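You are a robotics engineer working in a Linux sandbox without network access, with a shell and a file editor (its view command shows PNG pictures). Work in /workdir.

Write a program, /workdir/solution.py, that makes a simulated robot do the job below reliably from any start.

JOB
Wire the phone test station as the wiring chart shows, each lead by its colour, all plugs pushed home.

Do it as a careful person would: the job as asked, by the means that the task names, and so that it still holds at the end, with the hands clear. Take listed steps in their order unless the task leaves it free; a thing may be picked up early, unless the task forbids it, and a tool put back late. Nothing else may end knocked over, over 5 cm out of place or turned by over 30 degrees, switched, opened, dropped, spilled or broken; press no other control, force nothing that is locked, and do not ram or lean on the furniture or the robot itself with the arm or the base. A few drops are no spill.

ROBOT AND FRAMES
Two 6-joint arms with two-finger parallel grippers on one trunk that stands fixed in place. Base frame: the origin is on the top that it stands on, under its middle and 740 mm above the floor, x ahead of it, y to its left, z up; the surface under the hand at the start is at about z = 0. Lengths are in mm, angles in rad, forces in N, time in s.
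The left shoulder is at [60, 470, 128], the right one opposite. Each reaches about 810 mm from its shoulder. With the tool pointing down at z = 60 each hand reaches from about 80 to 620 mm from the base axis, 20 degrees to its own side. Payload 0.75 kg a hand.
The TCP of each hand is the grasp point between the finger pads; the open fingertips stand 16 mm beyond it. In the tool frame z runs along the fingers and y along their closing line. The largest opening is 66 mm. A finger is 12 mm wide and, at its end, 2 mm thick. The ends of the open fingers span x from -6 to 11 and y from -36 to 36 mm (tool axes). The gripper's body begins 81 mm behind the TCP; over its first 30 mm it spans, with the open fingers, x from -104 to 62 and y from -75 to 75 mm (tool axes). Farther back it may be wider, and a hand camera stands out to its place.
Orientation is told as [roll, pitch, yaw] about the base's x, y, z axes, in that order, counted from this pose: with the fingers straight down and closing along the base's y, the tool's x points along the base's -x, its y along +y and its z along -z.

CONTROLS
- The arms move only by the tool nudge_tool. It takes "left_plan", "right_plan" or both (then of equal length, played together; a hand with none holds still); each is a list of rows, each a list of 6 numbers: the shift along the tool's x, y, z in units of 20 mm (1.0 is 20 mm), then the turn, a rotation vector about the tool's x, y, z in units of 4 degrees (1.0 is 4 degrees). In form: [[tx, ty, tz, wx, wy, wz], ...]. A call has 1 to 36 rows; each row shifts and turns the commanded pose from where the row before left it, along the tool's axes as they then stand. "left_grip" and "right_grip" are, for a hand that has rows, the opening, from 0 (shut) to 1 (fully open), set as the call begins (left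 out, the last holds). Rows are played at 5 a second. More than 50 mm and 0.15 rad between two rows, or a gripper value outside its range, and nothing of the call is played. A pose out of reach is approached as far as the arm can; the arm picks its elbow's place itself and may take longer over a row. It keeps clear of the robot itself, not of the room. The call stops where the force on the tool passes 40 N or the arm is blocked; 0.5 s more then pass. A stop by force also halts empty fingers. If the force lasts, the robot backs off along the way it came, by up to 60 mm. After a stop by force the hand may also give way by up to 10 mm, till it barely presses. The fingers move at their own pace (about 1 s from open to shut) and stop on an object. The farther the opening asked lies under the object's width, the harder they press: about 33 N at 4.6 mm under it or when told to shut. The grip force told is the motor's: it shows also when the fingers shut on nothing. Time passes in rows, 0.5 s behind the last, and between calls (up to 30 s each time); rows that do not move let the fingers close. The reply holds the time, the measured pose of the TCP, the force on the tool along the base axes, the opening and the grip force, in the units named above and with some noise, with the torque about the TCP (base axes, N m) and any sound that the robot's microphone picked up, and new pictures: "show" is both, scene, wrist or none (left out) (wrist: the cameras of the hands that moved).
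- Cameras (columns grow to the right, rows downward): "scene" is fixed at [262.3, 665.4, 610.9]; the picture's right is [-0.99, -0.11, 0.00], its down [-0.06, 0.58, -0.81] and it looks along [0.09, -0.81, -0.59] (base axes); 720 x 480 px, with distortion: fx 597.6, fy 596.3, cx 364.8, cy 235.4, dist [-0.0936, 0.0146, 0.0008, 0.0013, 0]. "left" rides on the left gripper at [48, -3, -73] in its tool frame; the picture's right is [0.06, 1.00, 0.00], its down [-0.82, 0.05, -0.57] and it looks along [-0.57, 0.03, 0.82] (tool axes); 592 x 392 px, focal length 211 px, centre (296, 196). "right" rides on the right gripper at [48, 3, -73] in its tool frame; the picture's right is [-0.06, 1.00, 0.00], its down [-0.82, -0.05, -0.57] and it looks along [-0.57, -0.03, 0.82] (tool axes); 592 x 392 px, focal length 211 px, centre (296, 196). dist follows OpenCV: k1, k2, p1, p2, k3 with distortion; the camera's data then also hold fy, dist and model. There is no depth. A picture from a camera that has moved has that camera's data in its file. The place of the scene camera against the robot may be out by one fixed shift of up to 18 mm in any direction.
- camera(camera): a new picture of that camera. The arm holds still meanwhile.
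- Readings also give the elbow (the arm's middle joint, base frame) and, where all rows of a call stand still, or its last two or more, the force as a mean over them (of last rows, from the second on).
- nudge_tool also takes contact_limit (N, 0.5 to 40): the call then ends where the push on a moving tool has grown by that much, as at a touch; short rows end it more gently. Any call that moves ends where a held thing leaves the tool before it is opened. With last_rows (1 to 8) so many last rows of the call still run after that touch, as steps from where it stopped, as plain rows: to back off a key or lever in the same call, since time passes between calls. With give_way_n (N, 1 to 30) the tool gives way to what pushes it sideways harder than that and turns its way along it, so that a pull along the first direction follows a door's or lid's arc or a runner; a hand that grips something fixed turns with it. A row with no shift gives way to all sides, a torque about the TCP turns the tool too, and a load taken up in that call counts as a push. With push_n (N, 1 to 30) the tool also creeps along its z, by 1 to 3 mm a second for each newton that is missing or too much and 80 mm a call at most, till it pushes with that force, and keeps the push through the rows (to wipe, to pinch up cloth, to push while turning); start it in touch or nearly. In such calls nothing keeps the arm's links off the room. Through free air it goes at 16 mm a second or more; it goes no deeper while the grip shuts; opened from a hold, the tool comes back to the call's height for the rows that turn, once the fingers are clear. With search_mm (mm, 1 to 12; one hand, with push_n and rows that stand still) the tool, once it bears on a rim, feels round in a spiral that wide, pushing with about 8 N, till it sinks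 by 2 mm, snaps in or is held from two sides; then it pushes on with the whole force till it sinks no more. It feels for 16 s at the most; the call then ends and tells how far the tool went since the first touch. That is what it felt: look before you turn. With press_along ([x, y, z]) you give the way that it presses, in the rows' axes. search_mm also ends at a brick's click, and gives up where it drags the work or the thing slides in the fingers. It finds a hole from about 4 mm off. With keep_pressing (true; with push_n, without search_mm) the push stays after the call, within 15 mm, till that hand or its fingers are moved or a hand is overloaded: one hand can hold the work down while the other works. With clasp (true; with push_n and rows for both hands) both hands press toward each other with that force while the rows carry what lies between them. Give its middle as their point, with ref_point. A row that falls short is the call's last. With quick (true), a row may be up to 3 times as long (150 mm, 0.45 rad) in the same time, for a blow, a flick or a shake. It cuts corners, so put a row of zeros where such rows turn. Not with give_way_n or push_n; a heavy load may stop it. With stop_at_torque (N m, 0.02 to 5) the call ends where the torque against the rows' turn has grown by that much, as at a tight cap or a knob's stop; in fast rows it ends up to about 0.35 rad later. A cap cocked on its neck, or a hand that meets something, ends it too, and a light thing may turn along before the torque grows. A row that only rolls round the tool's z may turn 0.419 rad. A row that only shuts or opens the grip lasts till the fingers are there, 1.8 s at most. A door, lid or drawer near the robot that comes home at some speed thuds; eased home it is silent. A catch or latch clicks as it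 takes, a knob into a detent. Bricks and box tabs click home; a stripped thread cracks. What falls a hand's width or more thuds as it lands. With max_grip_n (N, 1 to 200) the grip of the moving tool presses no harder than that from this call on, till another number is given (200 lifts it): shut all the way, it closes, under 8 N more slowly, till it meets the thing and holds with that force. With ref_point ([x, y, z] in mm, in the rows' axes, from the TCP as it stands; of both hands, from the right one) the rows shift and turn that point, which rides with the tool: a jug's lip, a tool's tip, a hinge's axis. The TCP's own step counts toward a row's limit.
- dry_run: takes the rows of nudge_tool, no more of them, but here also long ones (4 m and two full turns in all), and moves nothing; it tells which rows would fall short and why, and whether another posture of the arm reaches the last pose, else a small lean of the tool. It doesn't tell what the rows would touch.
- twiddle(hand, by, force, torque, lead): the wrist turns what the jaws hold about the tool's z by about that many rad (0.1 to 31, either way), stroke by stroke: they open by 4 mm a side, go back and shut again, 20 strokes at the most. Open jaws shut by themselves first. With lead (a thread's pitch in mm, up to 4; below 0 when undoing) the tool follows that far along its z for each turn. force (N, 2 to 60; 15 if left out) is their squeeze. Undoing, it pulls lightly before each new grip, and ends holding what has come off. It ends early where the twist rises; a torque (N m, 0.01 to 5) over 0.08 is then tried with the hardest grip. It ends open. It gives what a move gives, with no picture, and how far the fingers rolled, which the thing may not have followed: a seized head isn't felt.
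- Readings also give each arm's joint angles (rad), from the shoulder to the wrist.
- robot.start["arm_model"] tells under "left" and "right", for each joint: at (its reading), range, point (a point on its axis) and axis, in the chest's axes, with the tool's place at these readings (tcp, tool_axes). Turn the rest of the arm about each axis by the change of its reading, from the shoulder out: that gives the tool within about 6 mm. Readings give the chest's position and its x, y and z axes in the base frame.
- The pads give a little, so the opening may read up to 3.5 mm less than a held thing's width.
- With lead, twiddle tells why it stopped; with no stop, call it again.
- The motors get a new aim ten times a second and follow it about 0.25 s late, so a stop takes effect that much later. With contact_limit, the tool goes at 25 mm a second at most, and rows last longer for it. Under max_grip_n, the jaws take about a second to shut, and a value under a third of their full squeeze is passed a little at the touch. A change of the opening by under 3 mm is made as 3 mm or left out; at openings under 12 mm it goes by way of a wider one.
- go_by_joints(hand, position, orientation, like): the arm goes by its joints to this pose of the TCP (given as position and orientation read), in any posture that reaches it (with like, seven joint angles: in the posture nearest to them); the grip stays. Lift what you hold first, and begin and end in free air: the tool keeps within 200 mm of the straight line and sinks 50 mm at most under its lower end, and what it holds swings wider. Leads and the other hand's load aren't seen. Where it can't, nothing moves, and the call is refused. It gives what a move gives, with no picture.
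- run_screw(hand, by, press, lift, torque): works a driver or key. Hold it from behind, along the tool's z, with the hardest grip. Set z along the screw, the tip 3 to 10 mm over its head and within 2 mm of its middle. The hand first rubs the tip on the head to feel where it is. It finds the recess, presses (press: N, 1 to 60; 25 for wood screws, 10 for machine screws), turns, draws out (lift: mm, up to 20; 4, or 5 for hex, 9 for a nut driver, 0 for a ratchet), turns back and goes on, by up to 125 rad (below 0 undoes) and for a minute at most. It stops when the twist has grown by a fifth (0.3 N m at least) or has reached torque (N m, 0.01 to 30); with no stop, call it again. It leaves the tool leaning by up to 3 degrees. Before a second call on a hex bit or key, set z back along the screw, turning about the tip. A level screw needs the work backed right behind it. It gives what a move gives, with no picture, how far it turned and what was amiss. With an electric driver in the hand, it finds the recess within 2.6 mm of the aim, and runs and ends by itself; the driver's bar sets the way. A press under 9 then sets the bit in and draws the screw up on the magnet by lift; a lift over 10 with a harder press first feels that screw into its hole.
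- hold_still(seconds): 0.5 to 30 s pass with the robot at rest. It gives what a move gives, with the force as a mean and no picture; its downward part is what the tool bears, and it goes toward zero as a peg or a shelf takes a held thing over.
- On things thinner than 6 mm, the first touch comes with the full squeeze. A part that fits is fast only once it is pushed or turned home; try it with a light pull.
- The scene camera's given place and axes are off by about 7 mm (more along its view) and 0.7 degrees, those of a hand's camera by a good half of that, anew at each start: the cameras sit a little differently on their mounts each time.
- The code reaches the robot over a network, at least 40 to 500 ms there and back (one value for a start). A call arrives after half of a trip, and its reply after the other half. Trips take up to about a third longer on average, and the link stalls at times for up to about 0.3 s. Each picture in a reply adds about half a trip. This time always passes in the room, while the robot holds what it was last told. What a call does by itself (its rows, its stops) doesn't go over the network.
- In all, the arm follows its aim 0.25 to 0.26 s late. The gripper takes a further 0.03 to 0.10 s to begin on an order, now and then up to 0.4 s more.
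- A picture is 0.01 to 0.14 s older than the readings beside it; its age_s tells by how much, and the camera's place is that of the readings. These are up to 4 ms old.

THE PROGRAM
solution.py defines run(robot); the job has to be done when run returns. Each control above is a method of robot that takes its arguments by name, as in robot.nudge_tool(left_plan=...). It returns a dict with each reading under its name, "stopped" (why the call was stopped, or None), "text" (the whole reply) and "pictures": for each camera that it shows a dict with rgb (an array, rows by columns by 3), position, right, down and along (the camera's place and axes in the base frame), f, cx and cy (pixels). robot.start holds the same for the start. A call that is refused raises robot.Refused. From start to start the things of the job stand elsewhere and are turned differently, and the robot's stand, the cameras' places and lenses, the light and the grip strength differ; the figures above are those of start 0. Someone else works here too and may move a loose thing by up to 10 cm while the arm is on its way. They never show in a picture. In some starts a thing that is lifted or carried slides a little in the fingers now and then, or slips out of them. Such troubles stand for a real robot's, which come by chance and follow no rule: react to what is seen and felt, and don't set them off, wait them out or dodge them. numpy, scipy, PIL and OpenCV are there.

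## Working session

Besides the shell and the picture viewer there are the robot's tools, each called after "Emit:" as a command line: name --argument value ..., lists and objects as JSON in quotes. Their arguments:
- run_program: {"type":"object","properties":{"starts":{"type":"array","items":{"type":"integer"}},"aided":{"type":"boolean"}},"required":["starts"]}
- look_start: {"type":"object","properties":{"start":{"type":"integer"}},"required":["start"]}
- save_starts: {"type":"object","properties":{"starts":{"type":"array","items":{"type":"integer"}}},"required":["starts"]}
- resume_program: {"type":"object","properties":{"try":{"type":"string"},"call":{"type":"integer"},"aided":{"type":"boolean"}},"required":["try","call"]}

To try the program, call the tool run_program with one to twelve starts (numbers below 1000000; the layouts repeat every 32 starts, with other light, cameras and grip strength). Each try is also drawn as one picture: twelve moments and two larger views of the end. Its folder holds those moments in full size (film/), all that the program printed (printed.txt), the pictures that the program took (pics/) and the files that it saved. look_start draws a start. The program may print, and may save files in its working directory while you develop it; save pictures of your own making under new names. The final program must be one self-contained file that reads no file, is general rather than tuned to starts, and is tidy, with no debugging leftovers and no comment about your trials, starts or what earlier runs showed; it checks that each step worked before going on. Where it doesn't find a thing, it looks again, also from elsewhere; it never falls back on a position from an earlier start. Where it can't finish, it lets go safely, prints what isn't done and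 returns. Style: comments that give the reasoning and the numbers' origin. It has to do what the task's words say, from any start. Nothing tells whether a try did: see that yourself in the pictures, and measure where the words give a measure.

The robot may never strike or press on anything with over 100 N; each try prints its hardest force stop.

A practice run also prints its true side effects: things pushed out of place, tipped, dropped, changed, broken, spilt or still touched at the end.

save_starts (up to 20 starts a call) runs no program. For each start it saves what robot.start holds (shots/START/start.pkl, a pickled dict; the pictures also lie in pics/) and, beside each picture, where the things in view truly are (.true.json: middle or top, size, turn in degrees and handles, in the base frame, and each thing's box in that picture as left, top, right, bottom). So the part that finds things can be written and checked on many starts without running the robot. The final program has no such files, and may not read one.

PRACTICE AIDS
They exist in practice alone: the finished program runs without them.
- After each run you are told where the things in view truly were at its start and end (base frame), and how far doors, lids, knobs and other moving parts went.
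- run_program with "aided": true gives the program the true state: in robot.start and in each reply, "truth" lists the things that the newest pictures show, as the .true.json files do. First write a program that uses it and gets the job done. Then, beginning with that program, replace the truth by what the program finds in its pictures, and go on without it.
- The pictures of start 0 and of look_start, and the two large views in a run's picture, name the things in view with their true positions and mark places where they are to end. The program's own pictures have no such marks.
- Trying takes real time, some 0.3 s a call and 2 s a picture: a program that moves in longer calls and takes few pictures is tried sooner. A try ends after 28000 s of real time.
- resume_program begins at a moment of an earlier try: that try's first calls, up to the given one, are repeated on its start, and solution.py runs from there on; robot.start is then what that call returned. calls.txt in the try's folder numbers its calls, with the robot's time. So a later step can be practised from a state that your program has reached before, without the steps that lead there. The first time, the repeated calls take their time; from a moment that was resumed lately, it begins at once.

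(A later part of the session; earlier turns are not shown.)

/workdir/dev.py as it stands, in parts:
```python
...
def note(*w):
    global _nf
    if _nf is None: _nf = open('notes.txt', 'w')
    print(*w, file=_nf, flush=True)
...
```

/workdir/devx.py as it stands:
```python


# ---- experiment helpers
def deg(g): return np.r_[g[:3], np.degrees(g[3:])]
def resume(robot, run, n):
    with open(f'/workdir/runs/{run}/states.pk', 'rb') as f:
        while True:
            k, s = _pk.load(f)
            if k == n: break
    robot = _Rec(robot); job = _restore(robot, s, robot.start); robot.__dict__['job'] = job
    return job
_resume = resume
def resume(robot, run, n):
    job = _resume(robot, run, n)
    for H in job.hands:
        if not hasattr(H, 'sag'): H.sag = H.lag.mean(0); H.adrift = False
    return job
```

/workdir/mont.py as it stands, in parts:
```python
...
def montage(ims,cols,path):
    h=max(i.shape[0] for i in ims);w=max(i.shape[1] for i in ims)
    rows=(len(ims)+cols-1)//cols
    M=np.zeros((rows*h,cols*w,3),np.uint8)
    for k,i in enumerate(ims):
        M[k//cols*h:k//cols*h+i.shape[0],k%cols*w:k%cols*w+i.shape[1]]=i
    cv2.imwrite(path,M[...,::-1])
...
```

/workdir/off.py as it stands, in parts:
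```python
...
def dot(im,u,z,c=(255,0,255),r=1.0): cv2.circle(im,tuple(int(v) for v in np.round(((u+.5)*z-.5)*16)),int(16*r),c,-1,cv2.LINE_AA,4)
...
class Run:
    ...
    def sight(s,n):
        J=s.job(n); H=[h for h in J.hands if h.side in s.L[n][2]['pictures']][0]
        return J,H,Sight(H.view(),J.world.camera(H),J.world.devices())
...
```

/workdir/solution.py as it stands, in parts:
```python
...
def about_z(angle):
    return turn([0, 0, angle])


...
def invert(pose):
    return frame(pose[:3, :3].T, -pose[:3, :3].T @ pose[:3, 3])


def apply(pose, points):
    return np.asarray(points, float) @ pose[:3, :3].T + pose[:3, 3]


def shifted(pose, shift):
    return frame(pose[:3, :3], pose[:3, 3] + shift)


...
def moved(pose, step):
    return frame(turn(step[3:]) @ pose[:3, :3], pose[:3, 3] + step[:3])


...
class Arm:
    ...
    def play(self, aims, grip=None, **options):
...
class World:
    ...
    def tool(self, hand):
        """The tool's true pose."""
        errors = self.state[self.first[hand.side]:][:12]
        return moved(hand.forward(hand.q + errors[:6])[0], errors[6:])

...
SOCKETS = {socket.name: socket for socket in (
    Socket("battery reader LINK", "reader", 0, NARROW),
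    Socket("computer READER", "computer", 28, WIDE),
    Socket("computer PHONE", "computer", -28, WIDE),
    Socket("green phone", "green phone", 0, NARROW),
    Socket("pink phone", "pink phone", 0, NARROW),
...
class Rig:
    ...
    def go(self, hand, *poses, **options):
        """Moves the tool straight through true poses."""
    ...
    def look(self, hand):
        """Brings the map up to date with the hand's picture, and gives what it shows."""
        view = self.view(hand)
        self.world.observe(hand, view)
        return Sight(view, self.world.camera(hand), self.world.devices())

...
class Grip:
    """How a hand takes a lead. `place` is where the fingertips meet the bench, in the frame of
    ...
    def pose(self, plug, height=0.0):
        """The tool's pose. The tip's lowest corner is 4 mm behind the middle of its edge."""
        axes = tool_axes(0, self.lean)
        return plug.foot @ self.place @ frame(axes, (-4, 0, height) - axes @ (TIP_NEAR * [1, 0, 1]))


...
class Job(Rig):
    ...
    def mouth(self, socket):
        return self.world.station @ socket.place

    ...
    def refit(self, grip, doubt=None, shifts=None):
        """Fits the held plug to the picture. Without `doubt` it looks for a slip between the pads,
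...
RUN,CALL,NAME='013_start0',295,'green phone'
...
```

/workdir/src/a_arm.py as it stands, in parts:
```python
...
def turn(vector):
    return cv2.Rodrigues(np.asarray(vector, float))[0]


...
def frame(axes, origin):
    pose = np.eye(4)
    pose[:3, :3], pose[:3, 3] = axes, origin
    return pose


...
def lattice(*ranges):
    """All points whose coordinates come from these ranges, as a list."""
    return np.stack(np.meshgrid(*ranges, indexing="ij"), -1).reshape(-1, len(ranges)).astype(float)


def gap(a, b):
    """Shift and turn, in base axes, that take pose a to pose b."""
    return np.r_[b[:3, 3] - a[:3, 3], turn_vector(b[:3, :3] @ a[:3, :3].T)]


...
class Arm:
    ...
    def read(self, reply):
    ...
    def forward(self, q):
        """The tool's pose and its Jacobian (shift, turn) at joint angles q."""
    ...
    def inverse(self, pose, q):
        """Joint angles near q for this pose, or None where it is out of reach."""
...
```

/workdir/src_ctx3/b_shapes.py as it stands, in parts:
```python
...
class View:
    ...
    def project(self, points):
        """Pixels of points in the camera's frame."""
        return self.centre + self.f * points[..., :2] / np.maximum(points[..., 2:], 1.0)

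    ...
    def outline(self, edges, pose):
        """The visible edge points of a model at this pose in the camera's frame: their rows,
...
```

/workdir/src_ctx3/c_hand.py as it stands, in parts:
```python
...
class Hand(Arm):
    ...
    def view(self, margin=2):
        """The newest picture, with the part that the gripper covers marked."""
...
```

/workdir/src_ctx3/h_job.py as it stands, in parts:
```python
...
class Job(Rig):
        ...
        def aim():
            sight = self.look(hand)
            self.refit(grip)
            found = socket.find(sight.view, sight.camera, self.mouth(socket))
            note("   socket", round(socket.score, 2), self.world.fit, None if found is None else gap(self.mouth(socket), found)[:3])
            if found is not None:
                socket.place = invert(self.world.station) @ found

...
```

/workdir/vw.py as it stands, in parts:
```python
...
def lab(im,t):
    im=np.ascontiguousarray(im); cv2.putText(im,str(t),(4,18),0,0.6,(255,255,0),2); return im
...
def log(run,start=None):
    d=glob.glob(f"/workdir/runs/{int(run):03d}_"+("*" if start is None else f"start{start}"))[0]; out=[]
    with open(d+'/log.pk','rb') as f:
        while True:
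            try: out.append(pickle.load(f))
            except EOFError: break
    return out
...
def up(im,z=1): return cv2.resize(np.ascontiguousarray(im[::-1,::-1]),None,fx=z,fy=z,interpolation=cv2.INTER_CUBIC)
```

```bash
cd /workdir && cat > x9.py <<'E'
def run(robot):
    job = resume(robot, RUN, CALL); hand = job.busy; socket = SOCKETS[NAME]; nose = socket.kind.nose
    grip = Grip(hand, 0.5, socket.kind)
    def before(distance, dy=0, dz=0):
        return job.mouth(socket) @ shifted(np.eye(4), (-nose - distance, dy, dz)) @ invert(job.held.pose)
    def off(): return apply(invert(job.mouth(socket)) @ job.world.tool(hand) @ job.held.pose, (nose, 0, 0))
    def approach(dy, dz):
        hand.play([shifted(hand.aim, -12 * X)] * 2)
        for d in (28, 24):
            job.go(hand, before(d), pace=8, free=off()[0] < -3)
        job.go(hand, before(16), pace=8, show='wrist'); job.look(hand); job.refit(grip)
        job.go(hand, before(8, dy, dz), pace=4)
        for k in range(4):
            job.go(hand, before(max(2, 5 - k), dy, dz), pace=4)
            if np.hypot(*(off()[1:] - (dy, dz))) < 0.9 and off()[0] > -3.6: break
        hand.heard = ''
        return off()
    for rep in range(3):
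        a = approach(0, 0); tr = []
        for k, dz in enumerate((0, 0.8, -0.8, 1.6, -1.6, 0)):
            s = (-1) ** k * hand.sign
            job.go(hand, before(-3, -3 * s, dz), before(-3, 3 * s, dz), pace=0.6, free=False); tr.append(off())
            if off()[0] > 1.5: break
        note('own', a, *tr, hand.reply[hand.side + '_contact_force'], hand.heard)
        for name, dy, dz, ang, mm in (('V1', 0, .5, 15, 3), ('V2', 0, .5, 30, 3), ('V4', -2.5, 1, 0, 3)):
            a = approach(-dy * hand.sign, dz); t = hand.reply['t']
            way = job.held.pose[:3, :3] @ about_z(np.radians(ang) * hand.sign)[:, 0]
            r = hand.play([hand.aim] * 3, push_n=8.5, search_mm=mm, press_along=way.tolist())
            note(name, a, off(), r.get(f"the {hand.side} tool went since the first touch"), r[hand.side + '_mean force'], round(r['t'] - t), hand.heard, (r['stopped'] or '')[30:70])
E
(cat src/*.py dev.py devx.py; echo "RUN,CALL,NAME='013_start0',295,'green phone'"; cat x9.py) > solution.py
```

```text
(no output)
```

Emit:
resume_program --try "013_start0" --call 295 --aided true

```text
start 0: the program crashed; ended at 916 s after 30 calls; force stops 1, the hardest at 40 N; side effects: st red lead narrow is still touched; picture: runs/016_start0/film.png
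truly, at the start (base frame, mm): yellow test lead middle [218.0, 50.0, 2.0]; wide yellow plug middle [338.0, 67.0, 5.0], turned -99.0 degrees; narrow yellow plug middle [327.0, -2.0, 4.0], turned -99.0 degrees; black test lead middle [280.0, 153.0, 2.0]; wide black plug middle [391.0, 204.0, 5.0], turned -82.0 degrees; narrow black plug middle [399.0, 134.0, 4.0], turned -82.0 degrees; red test lead middle [145.0, -144.0, 3.0]; wide red plug middle [260.0, -106.0, 5.0], turned -88.0 degrees; narrow red plug middle [261.0, -176.0, 5.0], turned -88.0 degrees; blue test lead middle [291.0, -171.0, 2.0]; wide blue plug middle [375.0, -82.0, 5.0], turned -60.0 degrees; narrow blue plug middle [408.0, -144.0, 4.0], turned -60.0 degrees; wiring chart middle [644.0, -98.0, 162.0], turned -98.0 degrees
truly, at the end (base frame, mm): yellow test lead middle [368.0, 123.0, 27.0]; wide yellow plug middle [430.0, 148.0, 40.0], turned -90.0 degrees; narrow yellow plug middle [429.0, 234.0, 40.0], turned -86.0 degrees; black test lead middle [372.0, 1.0, 24.0]; wide black plug middle [430.0, 91.0, 40.0], turned -86.0 degrees; narrow black plug middle [429.0, -100.0, 41.0], turned -91.0 degrees; red test lead middle [355.0, -90.0, 22.0]; wide red plug middle [430.0, -191.0, 40.0], turned -90.0 degrees; narrow red plug middle [439.0, -42.0, 28.0], turned -95.0 degrees; blue test lead middle [325.0, -267.0, 22.0]; wide blue plug middle [430.0, -315.0, 40.0], turned -90.0 degrees; wiring chart middle [644.0, -98.0, 162.0], turned -98.0 degrees; yellow cloth middle [382.0, 573.0, 25.0], its own corners [[423.0, 461.0, 3.0], [407.0, 569.0, 11.0], [269.0, 648.0, 3.0], [467.0, 637.0, 3.0]], 27% lying open
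Traceback (most recent call last):
  File "solution.py", line 1485, in run
    a = approach(-dy * hand.sign, dz); t = hand.reply['t']
  File "solution.py", line 1471, in approach
    job.go(hand, before(8, dy, dz), pace=4)
    ~~~~~~^^^^^^^^^^^^^^^^^^^^^^^^^^^^^^^^^
  File "solution.py", line 951, in go
    raise Setback(hand.reply["stopped"])
<run_path>.Setback: stopped in row 14 (right hand): the force on the tool passed its limit at 40 N (the readings are from after the stop); the commanded pose is now the measured one
```

```bash
cd /workdir && cat runs/016_start0/notes.txt; python3 - <<'E'
from off import *
L=log(16,0); R=Run(13,0); J=R.job(295); H=J.busy; aim=H.aim
for n,(name,k,o) in enumerate(L[1:],1):
    p0=H.pose; a0=aim; H.read(o)
    for r in k['right_plan']: aim=aim@frame(turn(np.radians(r[3:])*4),np.array(r[:3])*20)
    f=lambda g:np.r_[g[:3],g[3:]*1000].round(1)
    print(n,o['t'],len(k['right_plan']),f(gap(a0,aim))[:3],H.pose[:3,3],f(gap(H.pose,aim)),o['right_contact_force'],'push' if 'push_n' in k else '',(o['stopped'] or '')[:20])
    if o['stopped']: aim=H.pose
E
```

```text
   held 4 [1.0, 1.0] [-0.3  0.  -0.5  0.   1.6 -0. ] 11.3
own [-2.2 -0.1  0.1] [-1.  -1.8 -5.4] [-0.1  0.9 -1.4] [-0.1  0.9 -1.5] [-0.1 -0.2 -1.4] [ 0.2  0.6 -1.5] [ 0.   0.6 -1.3] [-4.8, -7.3, 0.9] 
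   held 19 [1.0, 1.0] [ 0.3  0.2  0.7 -0.1 -2.3 -0.1] 11.3
V1 [-1.8  0.4 -0.4] [ 2.5 -0.2 -0.8] [2.6, -3.6, -0.2] [-8.92, 0.56, -1.21] 18  
   held 29 [1.0, 1.0] [-0.4 -0.2 -0.8  0.1  3.9  0.1] 11.3
1 835.0 2 [-12.   0.   0.] [396.9   1.3  47.5] [-3.4  1.1  6.6 15.7  4.2  5.1] [1.0, 2.9, -0.5]  
2 836.6 3 [-5.2  5.4 12.8] [390.1   2.4  50.1] [-1.7  5.4 16.8 35.2 -3.1 10.3] [-0.9, 0.3, -1.0]  
3 837.9 3 [10.2 -1.6  4.7] [395.3   4.3  54.6] [ 3.3  1.9 17.  34.3 -6.7  3.6] [-0.1, 0.3, -0.6]  
4 839.3 3 [  7.   -1.7 -10. ] [404.    3.5  59.6] [1.6 1.  2.1 8.4 4.2 3.3] [-1.9, -3.7, -0.4]  
5 841.2 4 [ 8.3  0.6 -1.8] [411.6   5.6  57.7] [ 2.3 -0.5  2.2 15.4  0.5 -1.9] [-1.6, -3.6, 1.2]  
6 842.4 2 [ 0.8 -4.7 -6.4] [414.9   3.8  56.1] [-0.3 -3.3 -2.6 -5.5 11.   2.1] [0.1, 0.0, 1.0]  
7 843.5 2 [-0.1  4.2  4.8] [414.5   2.3  55.2] [ 0.1  2.4  3.1 11.6  3.3  4. ] [-1.0, -2.8, -0.4]  
8 844.7 2 [4.1 0.1 1. ] [416.5   5.9  57.2] [ 2.2 -1.1  2.1 11.5  2.8  0.3] [-1.4, -2.8, -0.4]  
9 845.9 2 [-0.3 -3.8  4.6] [417.2   3.6  56.2] [ 1.1 -2.6  7.7 21.2  1.  -7. ] [1.6, 2.5, 0.9]  
10 850.8 21 [ 2.6 -1.2 -0.3] [418.5   2.   50.9] [ 2.5 -2.2 12.7 27.8 -6.9 -2.1] [2.0, 4.7, -0.9]  
11 856.4 24 [ 1.3  7.4 -4.4] [419.4   4.8  54.9] [ 2.9  2.4  4.3 12.8 -6.  12.8] [-5.6, -6.6, 0.0]  
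12 860.5 17 [-0.7 -7.5  4.1] [419.2   4.4  54.5] [  2.5  -4.8   8.8  14.4   2.  -10.6] [1.4, 5.5, -0.2]  
13 865.5 21 [ 2.8  5.9 -3.3] [419.4   3.8  54.9] [ 5.1  1.7  5.1 16.8 -4.1  9.2] [-5.4, -6.8, 0.2]  
14 869.8 18 [-2.8 -5.9  2.5] [419.5   4.   54.5] [  2.2  -4.4   8.   14.4   3.1 -12.6] [2.8, 6.9, -0.2]  
15 874.4 19 [ 2.5  6.  -4.4] [419.5   4.4  55. ] [ 4.6  1.2  3.1 10.6 -3.8  5.3] [-4.8, -7.3, 0.9]  
16 875.6 2 [-12.   0.   0.] [419.4   4.4  54.7] [-7.3  1.2  3.4 12.4 10.2  3.5] [2.2, 3.3, 2.5]  
17 877.3 5 [-23.5  -1.8   5.7] [390.3   2.6  51.6] [-1.7  1.2 12.2 27.1  1.1 10.9] [1.8, 3.2, -0.9]  
18 878.5 2 [9.2 0.7 4.6] [393.9   3.   55. ] [ 3.8  1.5 13.4 32.7 -3.   4.7] [0.0, -0.1, -0.8]  
19 879.8 3 [ 8.6 -0.6 -9.4] [403.5   3.1  58. ] [2.9 0.8 1.  9.3 4.9 9.9] [-1.4, -3.9, 0.1]  
20 881.8 4 [ 8.2 -0.8 -0.8] [411.9   3.5  55.9] [ 2.7 -0.4  2.3  6.4  3.7  6.2] [-1.0, -1.3, -0.2]  
21 882.9 2 [ 2.9 -0.2  0.5] [415.    2.   56.9] [2.4 0.9 1.7 7.1 3.  5.1] [-2.2, -2.6, -0.1]  
22 884.1 2 [-1.1  2.4 -0.1] [415.9   3.5  57.2] [0.5 1.8 1.4 9.4 0.7 5.7] [-1.6, -1.9, 0.6]  
23 885.2 2 [ 2.6 -2.8 -2.8] [416.    3.3  55.1] [ 2.9 -0.8  0.7 14.  -0.5 -4.2] [-0.6, -2.9, -0.2]  
24 886.4 2 [ 3.   2.9 14.6] [417.9   3.6  55.7] [  4.1   1.8  14.7  33.3 -13.9  -3.9] [-0.9, -1.4, -3.7]  
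25 904.7 3 [0. 0. 0.] [422.3   0.8  54.9] [ -0.3   4.6  15.5 -11.2 -19.1 -85.1] [-10.5, 6.0, -0.2] push 
26 905.9 2 [-12.   0.  -0.] [422.2   0.6  54.7] [-12.2   4.8  15.7 -23.6  -5.  -88.6] [-0.9, 19.0, -1.3]  
27 907.6 5 [-19.1   1.2 -10.7] [419.5 -20.5  49.3] [-28.6  27.1  10.4 -11.4   0.5 -34.4] [-3.9, 1.6, 1.0]  
28 909.6 6 [ 3.3  0.2 -0.5] [437.4 -38.6  44.3] [-43.2  45.4  15.   11.1  -3.4   1.8] [-3.0, -3.9, -2.2]  
29 912.1 9 [8. 0. 0.] [437.4 -38.6  44.3] [-35.2  45.4  15.   21.5 -18.5   5.6] [-13.7, -13.2, 3.8]  
30 916.0 14 [-27.7  41.6  12.7] [435.8 -37.3  44.7] [-61.3  85.7  27.3  71.  -47.7 106.1] [-0.2, 0.7, -1.0]  stopped in row 14 (r
```

```bash
cd /workdir && cat > x10.py <<'E'
def run(robot):
    job = resume(robot, '013_start0', 20); hand = job.busy; hand.aim = hand.pose; p0 = hand.pose
    for d in [(0,0,0,0,0,0),(5,0,0,0,0,0),(10,0,0,0,0,0),(20,0,0,0,0,0),(20,10,0,0,0,0),(20,20,0,0,0,0),(30,25,0,0,0,0),(40,35,0,0,0,0),(40,35,0,0,0,-.08),(40,35,0,0,-.08,-.08),(40,35,0,0,.08,-.08),(20,10,15,0,0,0),(20,10,-15,0,0,0),(20,10,0,.08,0,0),(20,10,0,-.08,0,0),(10,-5,0,0,0,0),(0,0,0,0,0,0)]:
        r = hand.play([moved(p0, np.array(d, float))] * 4)
        note(d, gap(p0, hand.pose) * [1, 1, 1, 1000, 1000, 1000], r['left_mean force'], r['left_moment'], r['stopped'])
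    r = hand.play([hand.aim] * 3, push_n=12, press_along=job.held.pose[:3, 0].tolist()); note(r['text'])
    r = hand.play([shifted(hand.aim, 20 * X)], contact_limit=1); note(r['text'])
    r = hand.play([hand.aim] * 3); note(r['text'])
E
cat src/*.py dev.py devx.py x10.py > solution.py
```

```text
(no output)
```

Emit:
resume_program --try "013_start0" --call 20 --aided true

```text
start 0: the program crashed; ended at 79 s after 17 calls; force stops 0; side effects: st yellow lead wide is still touched; picture: runs/017_start0/film.png
truly, at the start (base frame, mm): yellow test lead middle [218.0, 50.0, 2.0]; wide yellow plug middle [338.0, 67.0, 5.0], turned -99.0 degrees; narrow yellow plug middle [327.0, -2.0, 4.0], turned -99.0 degrees; black test lead middle [280.0, 153.0, 2.0]; wide black plug middle [391.0, 204.0, 5.0], turned -82.0 degrees; narrow black plug middle [399.0, 134.0, 4.0], turned -82.0 degrees; red test lead middle [145.0, -144.0, 3.0]; wide red plug middle [260.0, -106.0, 5.0], turned -88.0 degrees; narrow red plug middle [261.0, -176.0, 5.0], turned -88.0 degrees; blue test lead middle [291.0, -171.0, 2.0]; wide blue plug middle [375.0, -82.0, 5.0], turned -60.0 degrees; narrow blue plug middle [408.0, -144.0, 4.0], turned -60.0 degrees; wiring chart middle [644.0, -98.0, 162.0], turned -98.0 degrees
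truly, at the end (base frame, mm): yellow test lead middle [285.0, 123.0, 12.0]; wide yellow plug middle [430.0, 148.0, 40.0], turned -90.0 degrees; narrow yellow plug middle [332.0, -1.0, 4.0], turned -131.0 degrees; black test lead middle [280.0, 153.0, 2.0]; wide black plug middle [391.0, 204.0, 5.0], turned -82.0 degrees; narrow black plug middle [399.0, 134.0, 4.0], turned -82.0 degrees; red test lead middle [145.0, -144.0, 3.0]; wide red plug middle [260.0, -106.0, 5.0], turned -88.0 degrees; narrow red plug middle [261.0, -176.0, 5.0], turned -88.0 degrees; blue test lead middle [291.0, -171.0, 2.0]; wide blue plug middle [375.0, -82.0, 5.0], turned -60.0 degrees; narrow blue plug middle [408.0, -144.0, 4.0], turned -60.0 degrees; wiring chart middle [644.0, -98.0, 162.0], turned -98.0 degrees; yellow cloth middle [382.0, 573.0, 25.0], its own corners [[423.0, 461.0, 3.0], [407.0, 569.0, 11.0], [269.0, 648.0, 3.0], [467.0, 637.0, 3.0]], 27% lying open
Traceback (most recent call last):
  File "solution.py", line 1464, in run
    r = hand.play([hand.aim] * 3, push_n=12, press_along=job.held.pose[:3, 0].tolist()); note(r['text'])
                                                         ^^^^^^^^^^^^^
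AttributeError: 'NoneType' object has no attribute 'pose'
```

```bash
cd /workdir && cat runs/017_start0/notes.txt; python3 - <<'E'
from off import *
L=log(17,0); R=Run(13,0); J=R.job(20); H=J.busy; aim=H.pose; T=[];D=[]
for n,(name,k,o) in enumerate(L[1:],1):
    H.read(o)
    for r in k[H.side+'_plan']: aim=aim@frame(turn(np.radians(r[3:])*4),np.array(r[:3])*20)
    Jc=H.forward(H.q)[1].copy(); Jc[:3]/=1000
    T.append(Jc.T@np.r_[o[H.side+'_mean force'],o[H.side+'_moment']]); D.append(H.inverse(aim,H.q)-H.q)
    print(T[-1],(D[-1]*1000).round())
T=np.array(T);D=np.array(D)
for j in range(6):
    p=np.polyfit(D[:,j],T[:,j],1); print(j,p.round(2),np.corrcoef(D[:,j],T[:,j])[0,1].round(2),D[:,j].std().round(4), T[:,j].std().round(3))
E
```

```text
(0, 0, 0, 0, 0, 0) [ 0.3  0.  -0.1 -0.   0.   1. ] [-0.47, 0.56, -0.29] [-0.02, 0.03, 0.0] None
(5, 0, 0, 0, 0, 0) [ 0.3 -0.1 -0.1  0.1  2.   1. ] [-3.98, 2.27, 0.56] [0.0, -0.01, -0.02] None
(10, 0, 0, 0, 0, 0) [ 0.3 -0.3  0.   6.5  7.8  2.2] [-10.41, 6.85, 4.55] [0.0, -0.06, 0.07] None
(20, 0, 0, 0, 0, 0) [ 0.2 -0.8 -0.2 18.9 27.3  3. ] [-24.51, 16.03, 12.46] [0.04, 0.04, 0.16] None
(20, 10, 0, 0, 0, 0) [ 0.3 -0.6 -0.4  8.9 23.7 -4. ] [-20.52, 8.18, 12.19] [0.15, 0.15, 0.41] None
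(20, 20, 0, 0, 0, 0) [  0.2   0.1  -0.3 -10.   17.4 -22.4] [-13.65, 0.5, 7.6] [0.0, 0.17, 0.26] None
(30, 25, 0, 0, 0, 0) [  0.2   0.   -0.2  -7.7  24.4 -38.5] [-20.64, 3.17, 10.62] [-0.08, 0.14, 0.33] None
(40, 35, 0, 0, 0, 0) [  0.3  -0.1  -0.3  -8.8  33.6 -53.3] [-27.83, 4.02, 13.45] [0.06, 0.2, 0.38] None
(40, 35, 0, 0, 0, -0.08) [   3.1    0.5   -1.5   -9.8   39.1 -129.6] [-27.46, 3.13, 11.94] [0.18, 0.21, 0.54] None
(40, 35, 0, 0, -0.08, -0.08) [   2.9    1.5   -2.   -20.8  -35.3 -120.5] [-31.59, 2.71, 13.57] [-0.03, 0.46, 0.55] None
(40, 35, 0, 0, 0.08, -0.08) [   3.2    0.3   -0.2  -16.7  110.2 -140.2] [-22.05, 0.41, 6.65] [0.11, 0.02, 0.28] None
(20, 10, 15, 0, 0, 0) [  3.2   0.1   0.   -1.1  38.1 -18.3] [-2.99, -5.21, -15.4] [-0.2, 0.26, -0.05] None
(20, 10, -15, 0, 0, 0) [ 3.9 -0.1 -1.3 -8.7  5.3 -7.6] [-24.98, 10.9, 21.99] [0.32, 0.13, 0.43] None
(20, 10, 0, 0.08, 0, 0) [ 3.8 -0.8 -1.  57.3 19.  -7.6] [-10.99, 1.03, 1.85] [-0.5, 0.14, 0.16] None
(20, 10, 0, -0.08, 0, 0) [  3.9   0.5  -1.1 -66.5  18.6 -13.9] [-16.74, 6.2, 10.31] [0.56, 0.1, 0.27] None
(10, -5, 0, 0, 0, 0) [ 3.9 -0.2 -1.1 10.2 11.7  7. ] [-8.21, 6.42, 2.52] [-0.05, 0.14, -0.03] None
(0, 0, 0, 0, 0, 0) [ 3.8  0.3 -1.3  1.6 -5.1  4.9] [4.84, -2.69, 0.28] [-0.01, 0.0, 0.01] None
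[-0.06  0.2   0.34  0.07  0.14  0.01] [ 0. -1.  1.  0. -0. -0.]
[ 0.43  0.05  1.25  0.3   0.66 -0.02] [ -8.   8. -13.   2.  -1. -11.]
[ 0.68 -1.32  2.5   0.58  1.87  0.07] [-17.  13. -19.   0. -11. -16.]
[ 1.65 -3.82  5.45  1.35  4.56  0.13] [-32.  23. -30. -14. -35. -15.]
[ 3.05 -4.18  2.9   1.46  3.02  0.3 ] [-45.   8.  -6. -17. -35. -20.]
[ 3.87 -2.84  0.85  1.35  1.    0.23] [-55.   2.   3. -22. -16. -16.]
[ 5.02 -3.87  2.03  1.9   1.87  0.33] [-76.  13. -13. -26. -19. -18.]
[ 6.93 -4.68  3.12  2.5   2.66  0.32] [-103.   15.  -14.  -34.  -29.  -23.]
[ 6.96 -3.9   3.5   2.52  2.68  0.42] [-97.   7.  -4. -42. -33. -15.]
[ 8.38 -4.48  3.74  2.97  2.12  0.51] [-95.  10.  -6. -62. -31.  -6.]
[ 6.53 -1.95  3.2   2.25  2.17  0.22] [-94.  16. -18. -36. -12. -14.]
[ 2.95  7.37  4.26  1.82 -0.25  0.03] [-30. -16. -19. -30.  10.  -1.]
[ 3.38 -8.45  1.58  1.09  3.55  0.24] [-38.  37.  -7. -20. -34.  -6.]
[ 2.94 -0.57  1.74  1.65  0.68  0.35] [-31.  13. -18. -29.   4. -13.]
[ 2.69 -3.31  2.49  0.8   2.52 -0.  ] [-39.   5.  -5.  -7. -28. -11.]
[ 0.22 -0.38  2.64  0.57  1.71 -0.01] [ -3.  12. -21.  -4. -10.  -5.]
[-0.53 -0.55 -1.82 -0.43 -0.84  0.01] [ 4. -9.  9.  8.  1. -5.]
0 [-73.74  -0.05] -0.98 0.0352 2.657
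1 [-214.48   -0.21] -0.76 0.0115 3.22
2 [-122.77    1.03] -0.73 0.0095 1.613
3 [-49.4    0.37] -0.96 0.0179 0.916
4 [-81.13   0.43] -0.89 0.015 1.362
5 [-11.75   0.05] -0.46 0.0064 0.165
```

```bash
cd /workdir
cat > x11.py <<'E'
def run(robot):
    job = resume(robot, RUN, CALL); hand = job.busy; socket = SOCKETS[NAME]; nose = socket.kind.nose
    grip = Grip(hand, 0.5, socket.kind)
    def before(distance, dy=0, dz=0):
        return job.mouth(socket) @ shifted(np.eye(4), (-nose - distance, dy, dz)) @ invert(job.held.pose)
    def off(): return apply(invert(job.mouth(socket)) @ job.world.tool(hand) @ job.held.pose, (nose, 0, 0))
    def approach(dy, dz):
        for d in (20, 20):
            if off()[0] > -8: job.go(hand, shifted(job.world.tool(hand), -d * X), pace=8, free=False)
        job.go(hand, before(22), pace=8)
        job.go(hand, before(16), pace=8, show='wrist'); job.look(hand); job.refit(grip)
        job.go(hand, before(8, dy, dz), pace=4)
        for k in range(3):
            job.go(hand, before(max(2.5, 4 - k), dy, dz), pace=4)
            if np.hypot(*(off()[1:] - (dy, dz))) < 1.2: break
        hand.heard = ''
        return off()
    for rep in range(3):
        for dy, dz, mm in ((0, 0, 3), (2, 0, 3), (0, 0, 5), (2, 0, 5)):
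            a = approach(dy * hand.sign, dz); t = hand.reply['t']
            r = hand.play([hand.aim] * 3, push_n=8, search_mm=mm, press_along=job.held.pose[:3, 0].tolist())
            note((dy, dz, mm), a, off(), r.get(f"the {hand.side} tool went since the first touch"), r[hand.side + '_mean force'], round(r['t'] - t), hand.heard, (r['stopped'] or '')[30:70])
            if not r['stopped']:
                r = hand.play([shifted(hand.aim, 20 * X)], contact_limit=1.0)
                note('     reset', off(), r[hand.side + '_contact_force'], (r['stopped'] or '')[30:170])
E
(cat src/*.py dev.py devx.py; echo "RUN,CALL,NAME='013_start0',295,'green phone'"; cat x11.py) > solution.py
```

```text
(no output)
```

Emit:
resume_program --try "013_start0" --call 295 --aided true

```text
start 0: the program ran to its end; ended at 1112 s after 85 calls; force stops 0; side effects: st red lead narrow is still touched; picture: runs/018_start0/film.png
truly, at the start (base frame, mm): yellow test lead middle [218.0, 50.0, 2.0]; wide yellow plug middle [338.0, 67.0, 5.0], turned -99.0 degrees; narrow yellow plug middle [327.0, -2.0, 4.0], turned -99.0 degrees; black test lead middle [280.0, 153.0, 2.0]; wide black plug middle [391.0, 204.0, 5.0], turned -82.0 degrees; narrow black plug middle [399.0, 134.0, 4.0], turned -82.0 degrees; red test lead middle [145.0, -144.0, 3.0]; wide red plug middle [260.0, -106.0, 5.0], turned -88.0 degrees; narrow red plug middle [261.0, -176.0, 5.0], turned -88.0 degrees; blue test lead middle [291.0, -171.0, 2.0]; wide blue plug middle [375.0, -82.0, 5.0], turned -60.0 degrees; narrow blue plug middle [408.0, -144.0, 4.0], turned -60.0 degrees; wiring chart middle [644.0, -98.0, 162.0], turned -98.0 degrees
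truly, at the end (base frame, mm): yellow test lead middle [367.0, 123.0, 27.0]; wide yellow plug middle [430.0, 148.0, 40.0], turned -90.0 degrees; narrow yellow plug middle [429.0, 234.0, 40.0], turned -86.0 degrees; black test lead middle [371.0, 1.0, 26.0]; wide black plug middle [430.0, 91.0, 40.0], turned -86.0 degrees; narrow black plug middle [429.0, -100.0, 41.0], turned -91.0 degrees; red test lead middle [345.0, -83.0, 32.0]; narrow red plug middle [426.0, -2.0, 41.0], turned -85.0 degrees; blue test lead middle [325.0, -267.0, 22.0]; wide blue plug middle [430.0, -315.0, 40.0], turned -90.0 degrees; wiring chart middle [644.0, -98.0, 162.0], turned -98.0 degrees; yellow cloth middle [382.0, 573.0, 25.0], its own corners [[423.0, 461.0, 3.0], [407.0, 569.0, 11.0], [269.0, 648.0, 3.0], [467.0, 637.0, 3.0]], 27% lying open
```

```bash
cd /workdir && cat runs/018_start0/notes.txt
```

```text
   held 2 [1.0, 1.0] [-0.2  0.  -0.3  0.   1.1 -0. ] 11.3
(0, 0, 3) [-2.9  0.3 -0.5] [ 5.9  2.1 -7.9] [6.6, -1.2, -2.4] [-6.31, -3.08, 0.38] 5   it sank and bears again, or is held fro
   held 9 [1.0, 1.0] [-0.1  0.1 -0.2 -0.   0.4 -0.1] 11.3
(2, 0, 3) [-4.1 -2.7 -0.9] [ 1.5  0.5 -0.9] [1.2, -0.1, -0.2] [-9.29, -2.56, 4.33] 18  
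     reset [ 1.5  0.4 -0.6] [1.0, -0.5, 2.9]  the force on the tool changed by as much as was asked; the commanded pose now lies on the row's line, as far along as the tool got
   held 16 [1.0, 1.0] [ 0.3  0.   0.7 -0.1 -2.   0. ] 11.3
(0, 0, 5) [-3.8  1.1  0.1] [0.  2.8 1.8] [0.8, -5.0, 4.0] [-8.88, 0.38, -0.61] 18  
     reset [-0.   2.9  2. ] [-0.6, 0.5, 0.3]  the force on the tool changed by as much as was asked; the commanded pose now lies on the row's line, as far along as the tool got
   held 23 [1.0, 1.0] [-0.3 -0.  -0.4 -0.1  1.5  0. ] 11.3
(2, 0, 5) [-3.7 -2.8  0.6] [ 1.4 -1.1 -0.2] [1.0, -3.5, 0.4] [-8.4, 0.79, 2.08] 18  
     reset [ 1.4 -0.9 -0.2] [-1.3, -0.1, 4.7]  the force on the tool changed by as much as was asked; the commanded pose now lies on the row's line, as far along as the tool got
   held 30 [0.89, 0.89] [ 0.1 -0.   0.3 -0.1 -0.9  0.1] 11.3
(0, 0, 3) [-4.5  0.9 -0. ] [ 6.4  1.9 -8. ] [6.6, -4.1, -6.1] [-6.08, -3.1, 0.04] 5   it sank and bears again, or is held fro
   held 36 [1.0, 1.0] [-0.1  0.1 -0.2 -0.1  0.7 -0.1] 11.3
(2, 0, 3) [-2.1 -1.9  1.1] [ 6.3  0.3 -8.2] [6.8, -1.9, -3.7] [-5.69, -2.05, 0.03] 5   it sank and bears again, or is held fro
   held 44 [1.0, 1.0] [-0.   0.  -0.1 -0.1 -0.3  0. ] 11.3
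(0, 0, 5) [-4.5  0.5  0. ] [ 0.9  0.6 -2. ] [1.2, -5.6, 0.2] [-9.12, -1.72, 2.95] 18  
     reset [ 1.1  0.5 -1.8] [0.0, 0.2, 1.4]  the force on the tool changed by as much as was asked; the commanded pose now lies on the row's line, as far along as the tool got
   held 51 [1.0, 1.0] [ 0.4 -0.   0.8 -0.  -3.7  0. ] 11.3
(2, 0, 5) [-4.8 -1.4  0.9] [ 3.3 -0.5  0.5] [2.1, -2.9, -0.1] [-8.8, 0.12, 4.37] 18  
     reset [ 3.4 -0.5  0.8] [-0.7, -1.4, 2.6]  the force on the tool changed by as much as was asked; the commanded pose now lies on the row's line, as far along as the tool got
   held 58 [0.89, 0.89] [-0.5 -0.1 -0.8 -0.   3.2  0.1] 11.3
(0, 0, 3) [-2.2  0.3  1.1] [ 0.5  5.1 -0.9] [0.3, -0.2, 0.0] [-9.03, -0.62, 0.97] 18  
     reset [0.5 6.3 0.7] [0.8, 0.8, 0.1]  the force on the tool changed by as much as was asked; the commanded pose now lies on the row's line, as far along as the tool got
   held 66 [1.0, 1.0] [-0.1  0.  -0.1  0.   0.4 -0.1] 11.3
(2, 0, 3) [-5.  -2.2  0. ] [ 2.6  0.4 -0.4] [1.1, 0.2, 0.1] [-9.29, -3.18, 3.79] 18  
     reset [ 2.6  0.5 -0.5] [-0.7, -0.3, 1.9]  the force on the tool changed by as much as was asked; the commanded pose now lies on the row's line, as far along as the tool got
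   held 73 [1.0, 1.0] [ 0.1  0.   0.2 -0.  -0.7  0. ] 11.3
(0, 0, 5) [-2.7 -0.7 -0.1] [ 3.3 -0.2 -0.7] [3.7, -6.2, 2.8] [-8.66, -0.48, 1.46] 18  
     reset [ 3.4 -0.1 -0.6] [0.5, 0.1, 0.6]  the force on the tool changed by as much as was asked; the commanded pose now lies on the row's line, as far along as the tool got
   held 81 [1.0, 1.0] [ 0.1  0.   0.1 -0.1 -0.5  0. ] 11.3
(2, 0, 5) [-4.8 -2.3  0.4] [ 3.8 -0.3 -0.1] [2.3, -2.3, 0.6] [-8.7, 0.73, 1.22] 18  
     reset [ 3.9 -0.2 -0.1] [-0.9, -0.8, 2.9]  the force on the tool changed by as much as was asked; the commanded pose now lies on the row's line, as far along as the tool got
```

```bash
cd /workdir && cat > t4.py <<'E'
from off import *
from scipy.optimize import least_squares
L=log(17,0); R=Run(13,0); J=R.job(20); H=J.busy; aim=H.pose; F=[];G=[];Js=[]
for n,(name,k,o) in enumerate(L[1:],1):
    H.read(o)
    for r in k[H.side+'_plan']: aim=aim@frame(turn(np.radians(r[3:])*4),np.array(r[:3])*20)
    Jc=H.forward(H.q)[1].copy(); Jc[:3]/=1000; Js.append(Jc)
    F.append(np.r_[o[H.side+'_mean force'],o[H.side+'_moment']]); g=gap(H.pose,aim); G.append(np.r_[g[:3]/1000,g[3:]])
F=np.array(F);G=np.array(G)
def res(k,w=np.r_[1,1,1,.2,.2,.2]):
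    return np.array([(g+Jc@(Jc.T@f/np.exp(k[:6]))+k[6:]/1000)*w*1000 for g,f,Jc in zip(G,F,Js)])
r=least_squares(lambda k:np.r_[res(k).ravel(),k[6:]*.1],np.r_[np.log([80,80,80,30,30,10]),np.zeros(6)])
print(np.exp(r.x[:6]),r.x[6:]); print(res(r.x).round(1))
A=np.linalg.lstsq(np.c_[G*[1000,1000,1000,100,100,100],np.ones(len(G))],F[:,:3],rcond=None)[0]; print(A.T)
print(np.c_[G*[1000,1000,1000,100,100,100],np.ones(len(G))]@A-F[:,:3])
E
python3 t4.py
```

```text
[ 77.3  344.46 494.05  54.05 115.87  34.16] [-0.94  0.06 -0.29  2.84 -1.12  0.88]
[[-1.4  0.7 -0.8  0.8  0.2  0.4]
 [ 0.4 -0.5 -1.6  1.3  0.9 -0.2]
 [ 2.7  0.5 -1.1  0.7  1.   0.8]
 [ 4.3  0.7 -0.8  0.   0.7  1.7]
 [ 0.4 -0.1  1.7 -1.7 -0.3 -0.5]
 [-0.5  1.4  1.7 -0.5 -0.7 -0.9]
 [ 2.7  2.1  1.5 -1.2 -0.2  1.5]
 [ 2.6  3.9  1.2 -1.2 -0.   1.1]
 [-0.5  3.   1.1 -1.2 -0.6  0.8]
 [-5.7 -4.9  1.7 -1.4 -1.8 -3. ]
 [ 1.4  4.  -1.9  1.6  1.   1.4]
 [-3.  -3.6 -0.3  0.9  0.3 -0.4]
 [-2.6 -2.4 -5.3  1.2  0.8 -1.1]
 [-1.7 -3.3 -1.7  2.   0.5 -0.7]
 [ 0.3  0.2  2.2 -1.  -0.7 -0.6]
 [ 0.9 -2.4 -1.4  0.4  0.5  0.5]
 [-0.3  0.4  3.7 -0.9 -1.5 -0.8]]
[[-0.47 -0.19  1.23  1.88  4.16  1.78 -0.06]
 [ 0.57 -0.33 -0.62 -1.72 -0.33 -1.12 -0.41]
 [ 0.17  0.83 -1.29 -3.27 -0.44 -3.82 -0.21]]
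[[ 0.49 -1.09  0.28]
 [ 0.81  0.1   0.46]
 [ 0.91 -0.2   0.42]
 [-0.15 -1.04 -0.43]
 [-1.12  0.79  1.68]
 [-0.53 -0.    0.64]
 [ 0.2   0.25 -1.42]
 [-0.01  0.11  0.06]
 [-0.71 -0.44  0.94]
 [ 1.9  -0.33 -1.68]
 [-0.61 -0.07  0.74]
 [-0.75  0.86  1.3 ]
 [-0.65  0.87  1.  ]
 [-0.06 -0.4  -0.83]
 [ 1.25  0.05 -1.7 ]
 [-0.43  0.48 -0.6 ]
 [-0.54  0.06 -0.86]]
```

```bash
cd /workdir && cat > x12.py <<'E'
def run(robot):
    job = resume(robot, RUN, CALL); hand = job.busy; socket = SOCKETS[NAME]; nose = socket.kind.nose
    grip = Grip(hand, 0.5, socket.kind)
    def before(distance, dy=0, dz=0):
        return job.mouth(socket) @ shifted(np.eye(4), (-nose - distance, dy, dz)) @ invert(job.held.pose)
    def off(): return apply(invert(job.mouth(socket)) @ job.world.tool(hand) @ job.held.pose, (nose, 0, 0))
    def approach(dy, dz):
        for d in (20, 20):
            if off()[0] > -8: job.go(hand, shifted(job.world.tool(hand), -d * X), pace=8, free=False)
        job.go(hand, before(24), pace=8)
        job.go(hand, before(16), pace=8, show='wrist'); job.look(hand); job.refit(grip)
        for k in range(4):
            job.go(hand, before(12, dy, dz), before(2.5, dy, dz), pace=4)
            if np.hypot(*(off()[1:] - (dy, dz))) < 1.0: break
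        hand.heard = ''
        return off(), k
    def loaded(aim, force):
        J = hand.forward(hand.q)[1]
        return moved(aim, J @ (J[:3].T @ np.array(force, float) / 1000 / np.array([75, 250, 200, 50, 100, 25])))
    for rep in range(10):
        a, k = approach(0, 0); t = hand.reply['t']; f = lambda: hand.reply[hand.side + '_contact_force']
        touch = shifted(hand.aim, X * (0.5 - a[0]))
        hand.play([touch] * 2); b = off(); fb = f()
        hand.play([loaded(touch, (n, 0, 0)) for n in (1, 2, 3, 4, 5, 6, 6)]); c = off(); fc = f()
        note(k, a, 'touch', b, fb, 'load', c, fc, gap(touch, hand.aim)[:3])
        base = hand.aim
        for rad in (3, 5):
            if off()[0] > 1.5: break
            hand.play([shifted(base, rad * np.array([-0.8 * np.cos(t) * -hand.sign, np.cos(t), np.sin(t)]) * [1,1,1]) for t in np.linspace(0, 4 * np.pi, 25)] + [base] * 2)
            note('      wiggle', off(), f())
        hand.play([touch] * 2)
E
(cat src/*.py dev.py devx.py; echo "RUN,CALL,NAME='013_start0',295,'green phone'"; cat x12.py) > solution.py
```

```text
(no output)
```

Emit:
resume_program --try "013_start0" --call 295 --aided true

```text
start 0: the program ran to its end; ended at 1106 s after 108 calls; force stops 0; side effects: st red lead narrow is still touched; picture: runs/019_start0/film.png
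truly, at the start (base frame, mm): yellow test lead middle [218.0, 50.0, 2.0]; wide yellow plug middle [338.0, 67.0, 5.0], turned -99.0 degrees; narrow yellow plug middle [327.0, -2.0, 4.0], turned -99.0 degrees; black test lead middle [280.0, 153.0, 2.0]; wide black plug middle [391.0, 204.0, 5.0], turned -82.0 degrees; narrow black plug middle [399.0, 134.0, 4.0], turned -82.0 degrees; red test lead middle [145.0, -144.0, 3.0]; wide red plug middle [260.0, -106.0, 5.0], turned -88.0 degrees; narrow red plug middle [261.0, -176.0, 5.0], turned -88.0 degrees; blue test lead middle [291.0, -171.0, 2.0]; wide blue plug middle [375.0, -82.0, 5.0], turned -60.0 degrees; narrow blue plug middle [408.0, -144.0, 4.0], turned -60.0 degrees; wiring chart middle [644.0, -98.0, 162.0], turned -98.0 degrees
truly, at the end (base frame, mm): yellow test lead middle [367.0, 123.0, 27.0]; wide yellow plug middle [430.0, 148.0, 40.0], turned -90.0 degrees; narrow yellow plug middle [429.0, 234.0, 40.0], turned -86.0 degrees; black test lead middle [371.0, 1.0, 26.0]; wide black plug middle [430.0, 91.0, 40.0], turned -86.0 degrees; narrow black plug middle [429.0, -100.0, 41.0], turned -91.0 degrees; red test lead middle [340.0, -82.0, 34.0]; narrow red plug middle [423.0, 4.0, 36.0], turned -90.0 degrees; blue test lead middle [325.0, -267.0, 22.0]; wide blue plug middle [430.0, -315.0, 40.0], turned -90.0 degrees; narrow blue plug middle [429.0, -239.0, 40.0], turned -90.0 degrees; wiring chart middle [644.0, -98.0, 162.0], turned -98.0 degrees; yellow cloth middle [382.0, 573.0, 25.0], its own corners [[423.0, 461.0, 3.0], [407.0, 569.0, 11.0], [269.0, 648.0, 3.0], [467.0, 637.0, 3.0]], 27% lying open
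```

```bash
cd /workdir && grep -v held runs/019_start0/notes.txt
```

```text
2 [-3.7  0.3  0.6] touch [-1.3  1.1  0.2] [-3.2, -5.2, 0.2] load [-0.7  1.9  0.1] [-11.1, -4.3, 2.1] [ 20.8 -13.    3.3]
      wiggle [-0.8  4.  -1.8] [-7.9, 0.5, 1.9]
      wiggle [-0.6  3.3 -3.6] [-7.6, 1.9, 0.0]
2 [-3.9  0.6 -0.1] touch [-0.4  1.3  0.2] [-4.3, -6.3, 2.5] load [-0.5  1.3  0.2] [-10.2, -3.7, 2.5] [ 20.8 -13.    3.3]
      wiggle [-0.4  1.2  0. ] [-11.4, -5.2, 3.5]
      wiggle [-0.3  1.2  0. ] [-12.1, -4.4, 5.0]
1 [-2.3 -0.2  0.8] touch [-1.7  0.4  0.1] [-2.5, -4.1, 0.2] load [ 0.4  0.7 -0.1] [-8.7, -3.1, -0.8] [ 20.7 -12.9   3.3]
      wiggle [ 0.6  0.6 -0.2] [-9.9, -3.8, 2.6]
      wiggle [ 0.7  0.5 -0.2] [-9.6, -2.1, 2.7]
2 [-2.1 -0.7  0.6] touch [-1.6  0.3  0.9] [-3.1, -2.8, -0.2] load [0.5 0.2 0.8] [-9.5, -4.1, -0.7] [ 20.7 -12.9   3.3]
      wiggle [0.7 0.3 0.7] [-10.1, -2.8, 2.3]
      wiggle [0.9 0.4 0.7] [-8.9, -2.4, 4.4]
2 [-4.  -0.3  0.7] touch [-0.9  0.4  0.3] [-3.5, -4.1, 0.1] load [0.5 0.6 0. ] [-8.6, -3.1, -1.1] [ 20.7 -12.9   3.3]
      wiggle [ 0.4  0.6 -0.1] [-10.5, -4.0, 2.9]
      wiggle [ 0.7  0.5 -0.1] [-10.5, -3.0, 3.7]
1 [-2.   0.4  0.5] touch [-1.3  0.5  0.4] [-2.4, -3.1, 0.4] load [0.7 0.4 0.4] [-9.7, -3.9, 0.7] [ 20.7 -12.9   3.3]
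      wiggle [1.2 0.6 0.3] [-9.6, -4.4, 1.6]
      wiggle [1.4 0.5 0.1] [-9.2, -1.7, 2.8]
3 [-2.1  0.4  0.3] touch [-1.   0.7  0.2] [-3.0, -4.6, 0.5] load [0.6 0.6 0.1] [-9.3, -4.0, 0.9] [ 20.7 -12.9   3.3]
      wiggle [0.7 0.6 0. ] [-9.6, -3.5, 4.2]
      wiggle [0.9 0.5 0. ] [-10.1, -4.4, 4.5]
1 [-1.7 -0.7  0.1] touch [-1.4 -0.6  0. ] [-2.5, -2.8, -0.1] load [ 0.6 -0.4  0.1] [-7.2, -1.7, -0.4] [ 20.6 -12.9   3.3]
      wiggle [ 1.4 -0.6 -0. ] [-9.8, -4.5, 1.4]
      wiggle [ 1.8 -0.4 -0.1] [-8.4, -1.5, 2.7]
3 [-3.5  0.3 -0.2] touch [0.  1.7 0.7] [-2.3, -4.3, 0.0] load [0.  1.7 0.5] [-10.9, -4.5, 1.6] [ 20.9 -13.    3.3]
      wiggle [-0.1  2.9 -0.3] [-10.5, -3.7, 0.3]
      wiggle [ 0.1  2.8 -4.7] [-8.0, 0.8, 0.8]
2 [-3.9 -0.5 -0.7] touch [-0.5  1.1  0.7] [-2.7, -2.9, 0.1] load [-0.3  1.4  0.6] [-11.3, -4.6, 0.8] [ 20.8 -13.    3.3]
      wiggle [-0.3  3.8 -0.8] [-7.7, 0.5, 0.7]
      wiggle [-0.2  3.2 -3.6] [-8.2, 0.5, 0.8]
```

```bash
cd /workdir
python3 - <<'E'
from off import *
R=Run(13,0); ims=[]
for n in (16,17,18,30,32,78,79,80,140,141,142,295):
    J,H,S=R.sight(n); z=4; im=base(S.view,z)
    if J.held:
        for u in J.held.outline(S.view,invert(H.mount)@J.held.pose)[1]: dot(im,u,z,r=1.2)
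        k=J.held.kind
        for u in S.view.project(apply(invert(H.mount)@J.held.pose,lattice([k.nose],[-4,4],[1.3]))): dot(im,u,z,(0,255,0),2)
        c=S.view.project(apply(invert(H.mount)@J.held.pose,(-14,0,0)))*z
    x,y=np.int32(c); ims.append(lab(up(im[y-200:y+200,x-160:x+160]),n))
montage(ims,4,'view/a.png')
E
```

```text
(no output)
```

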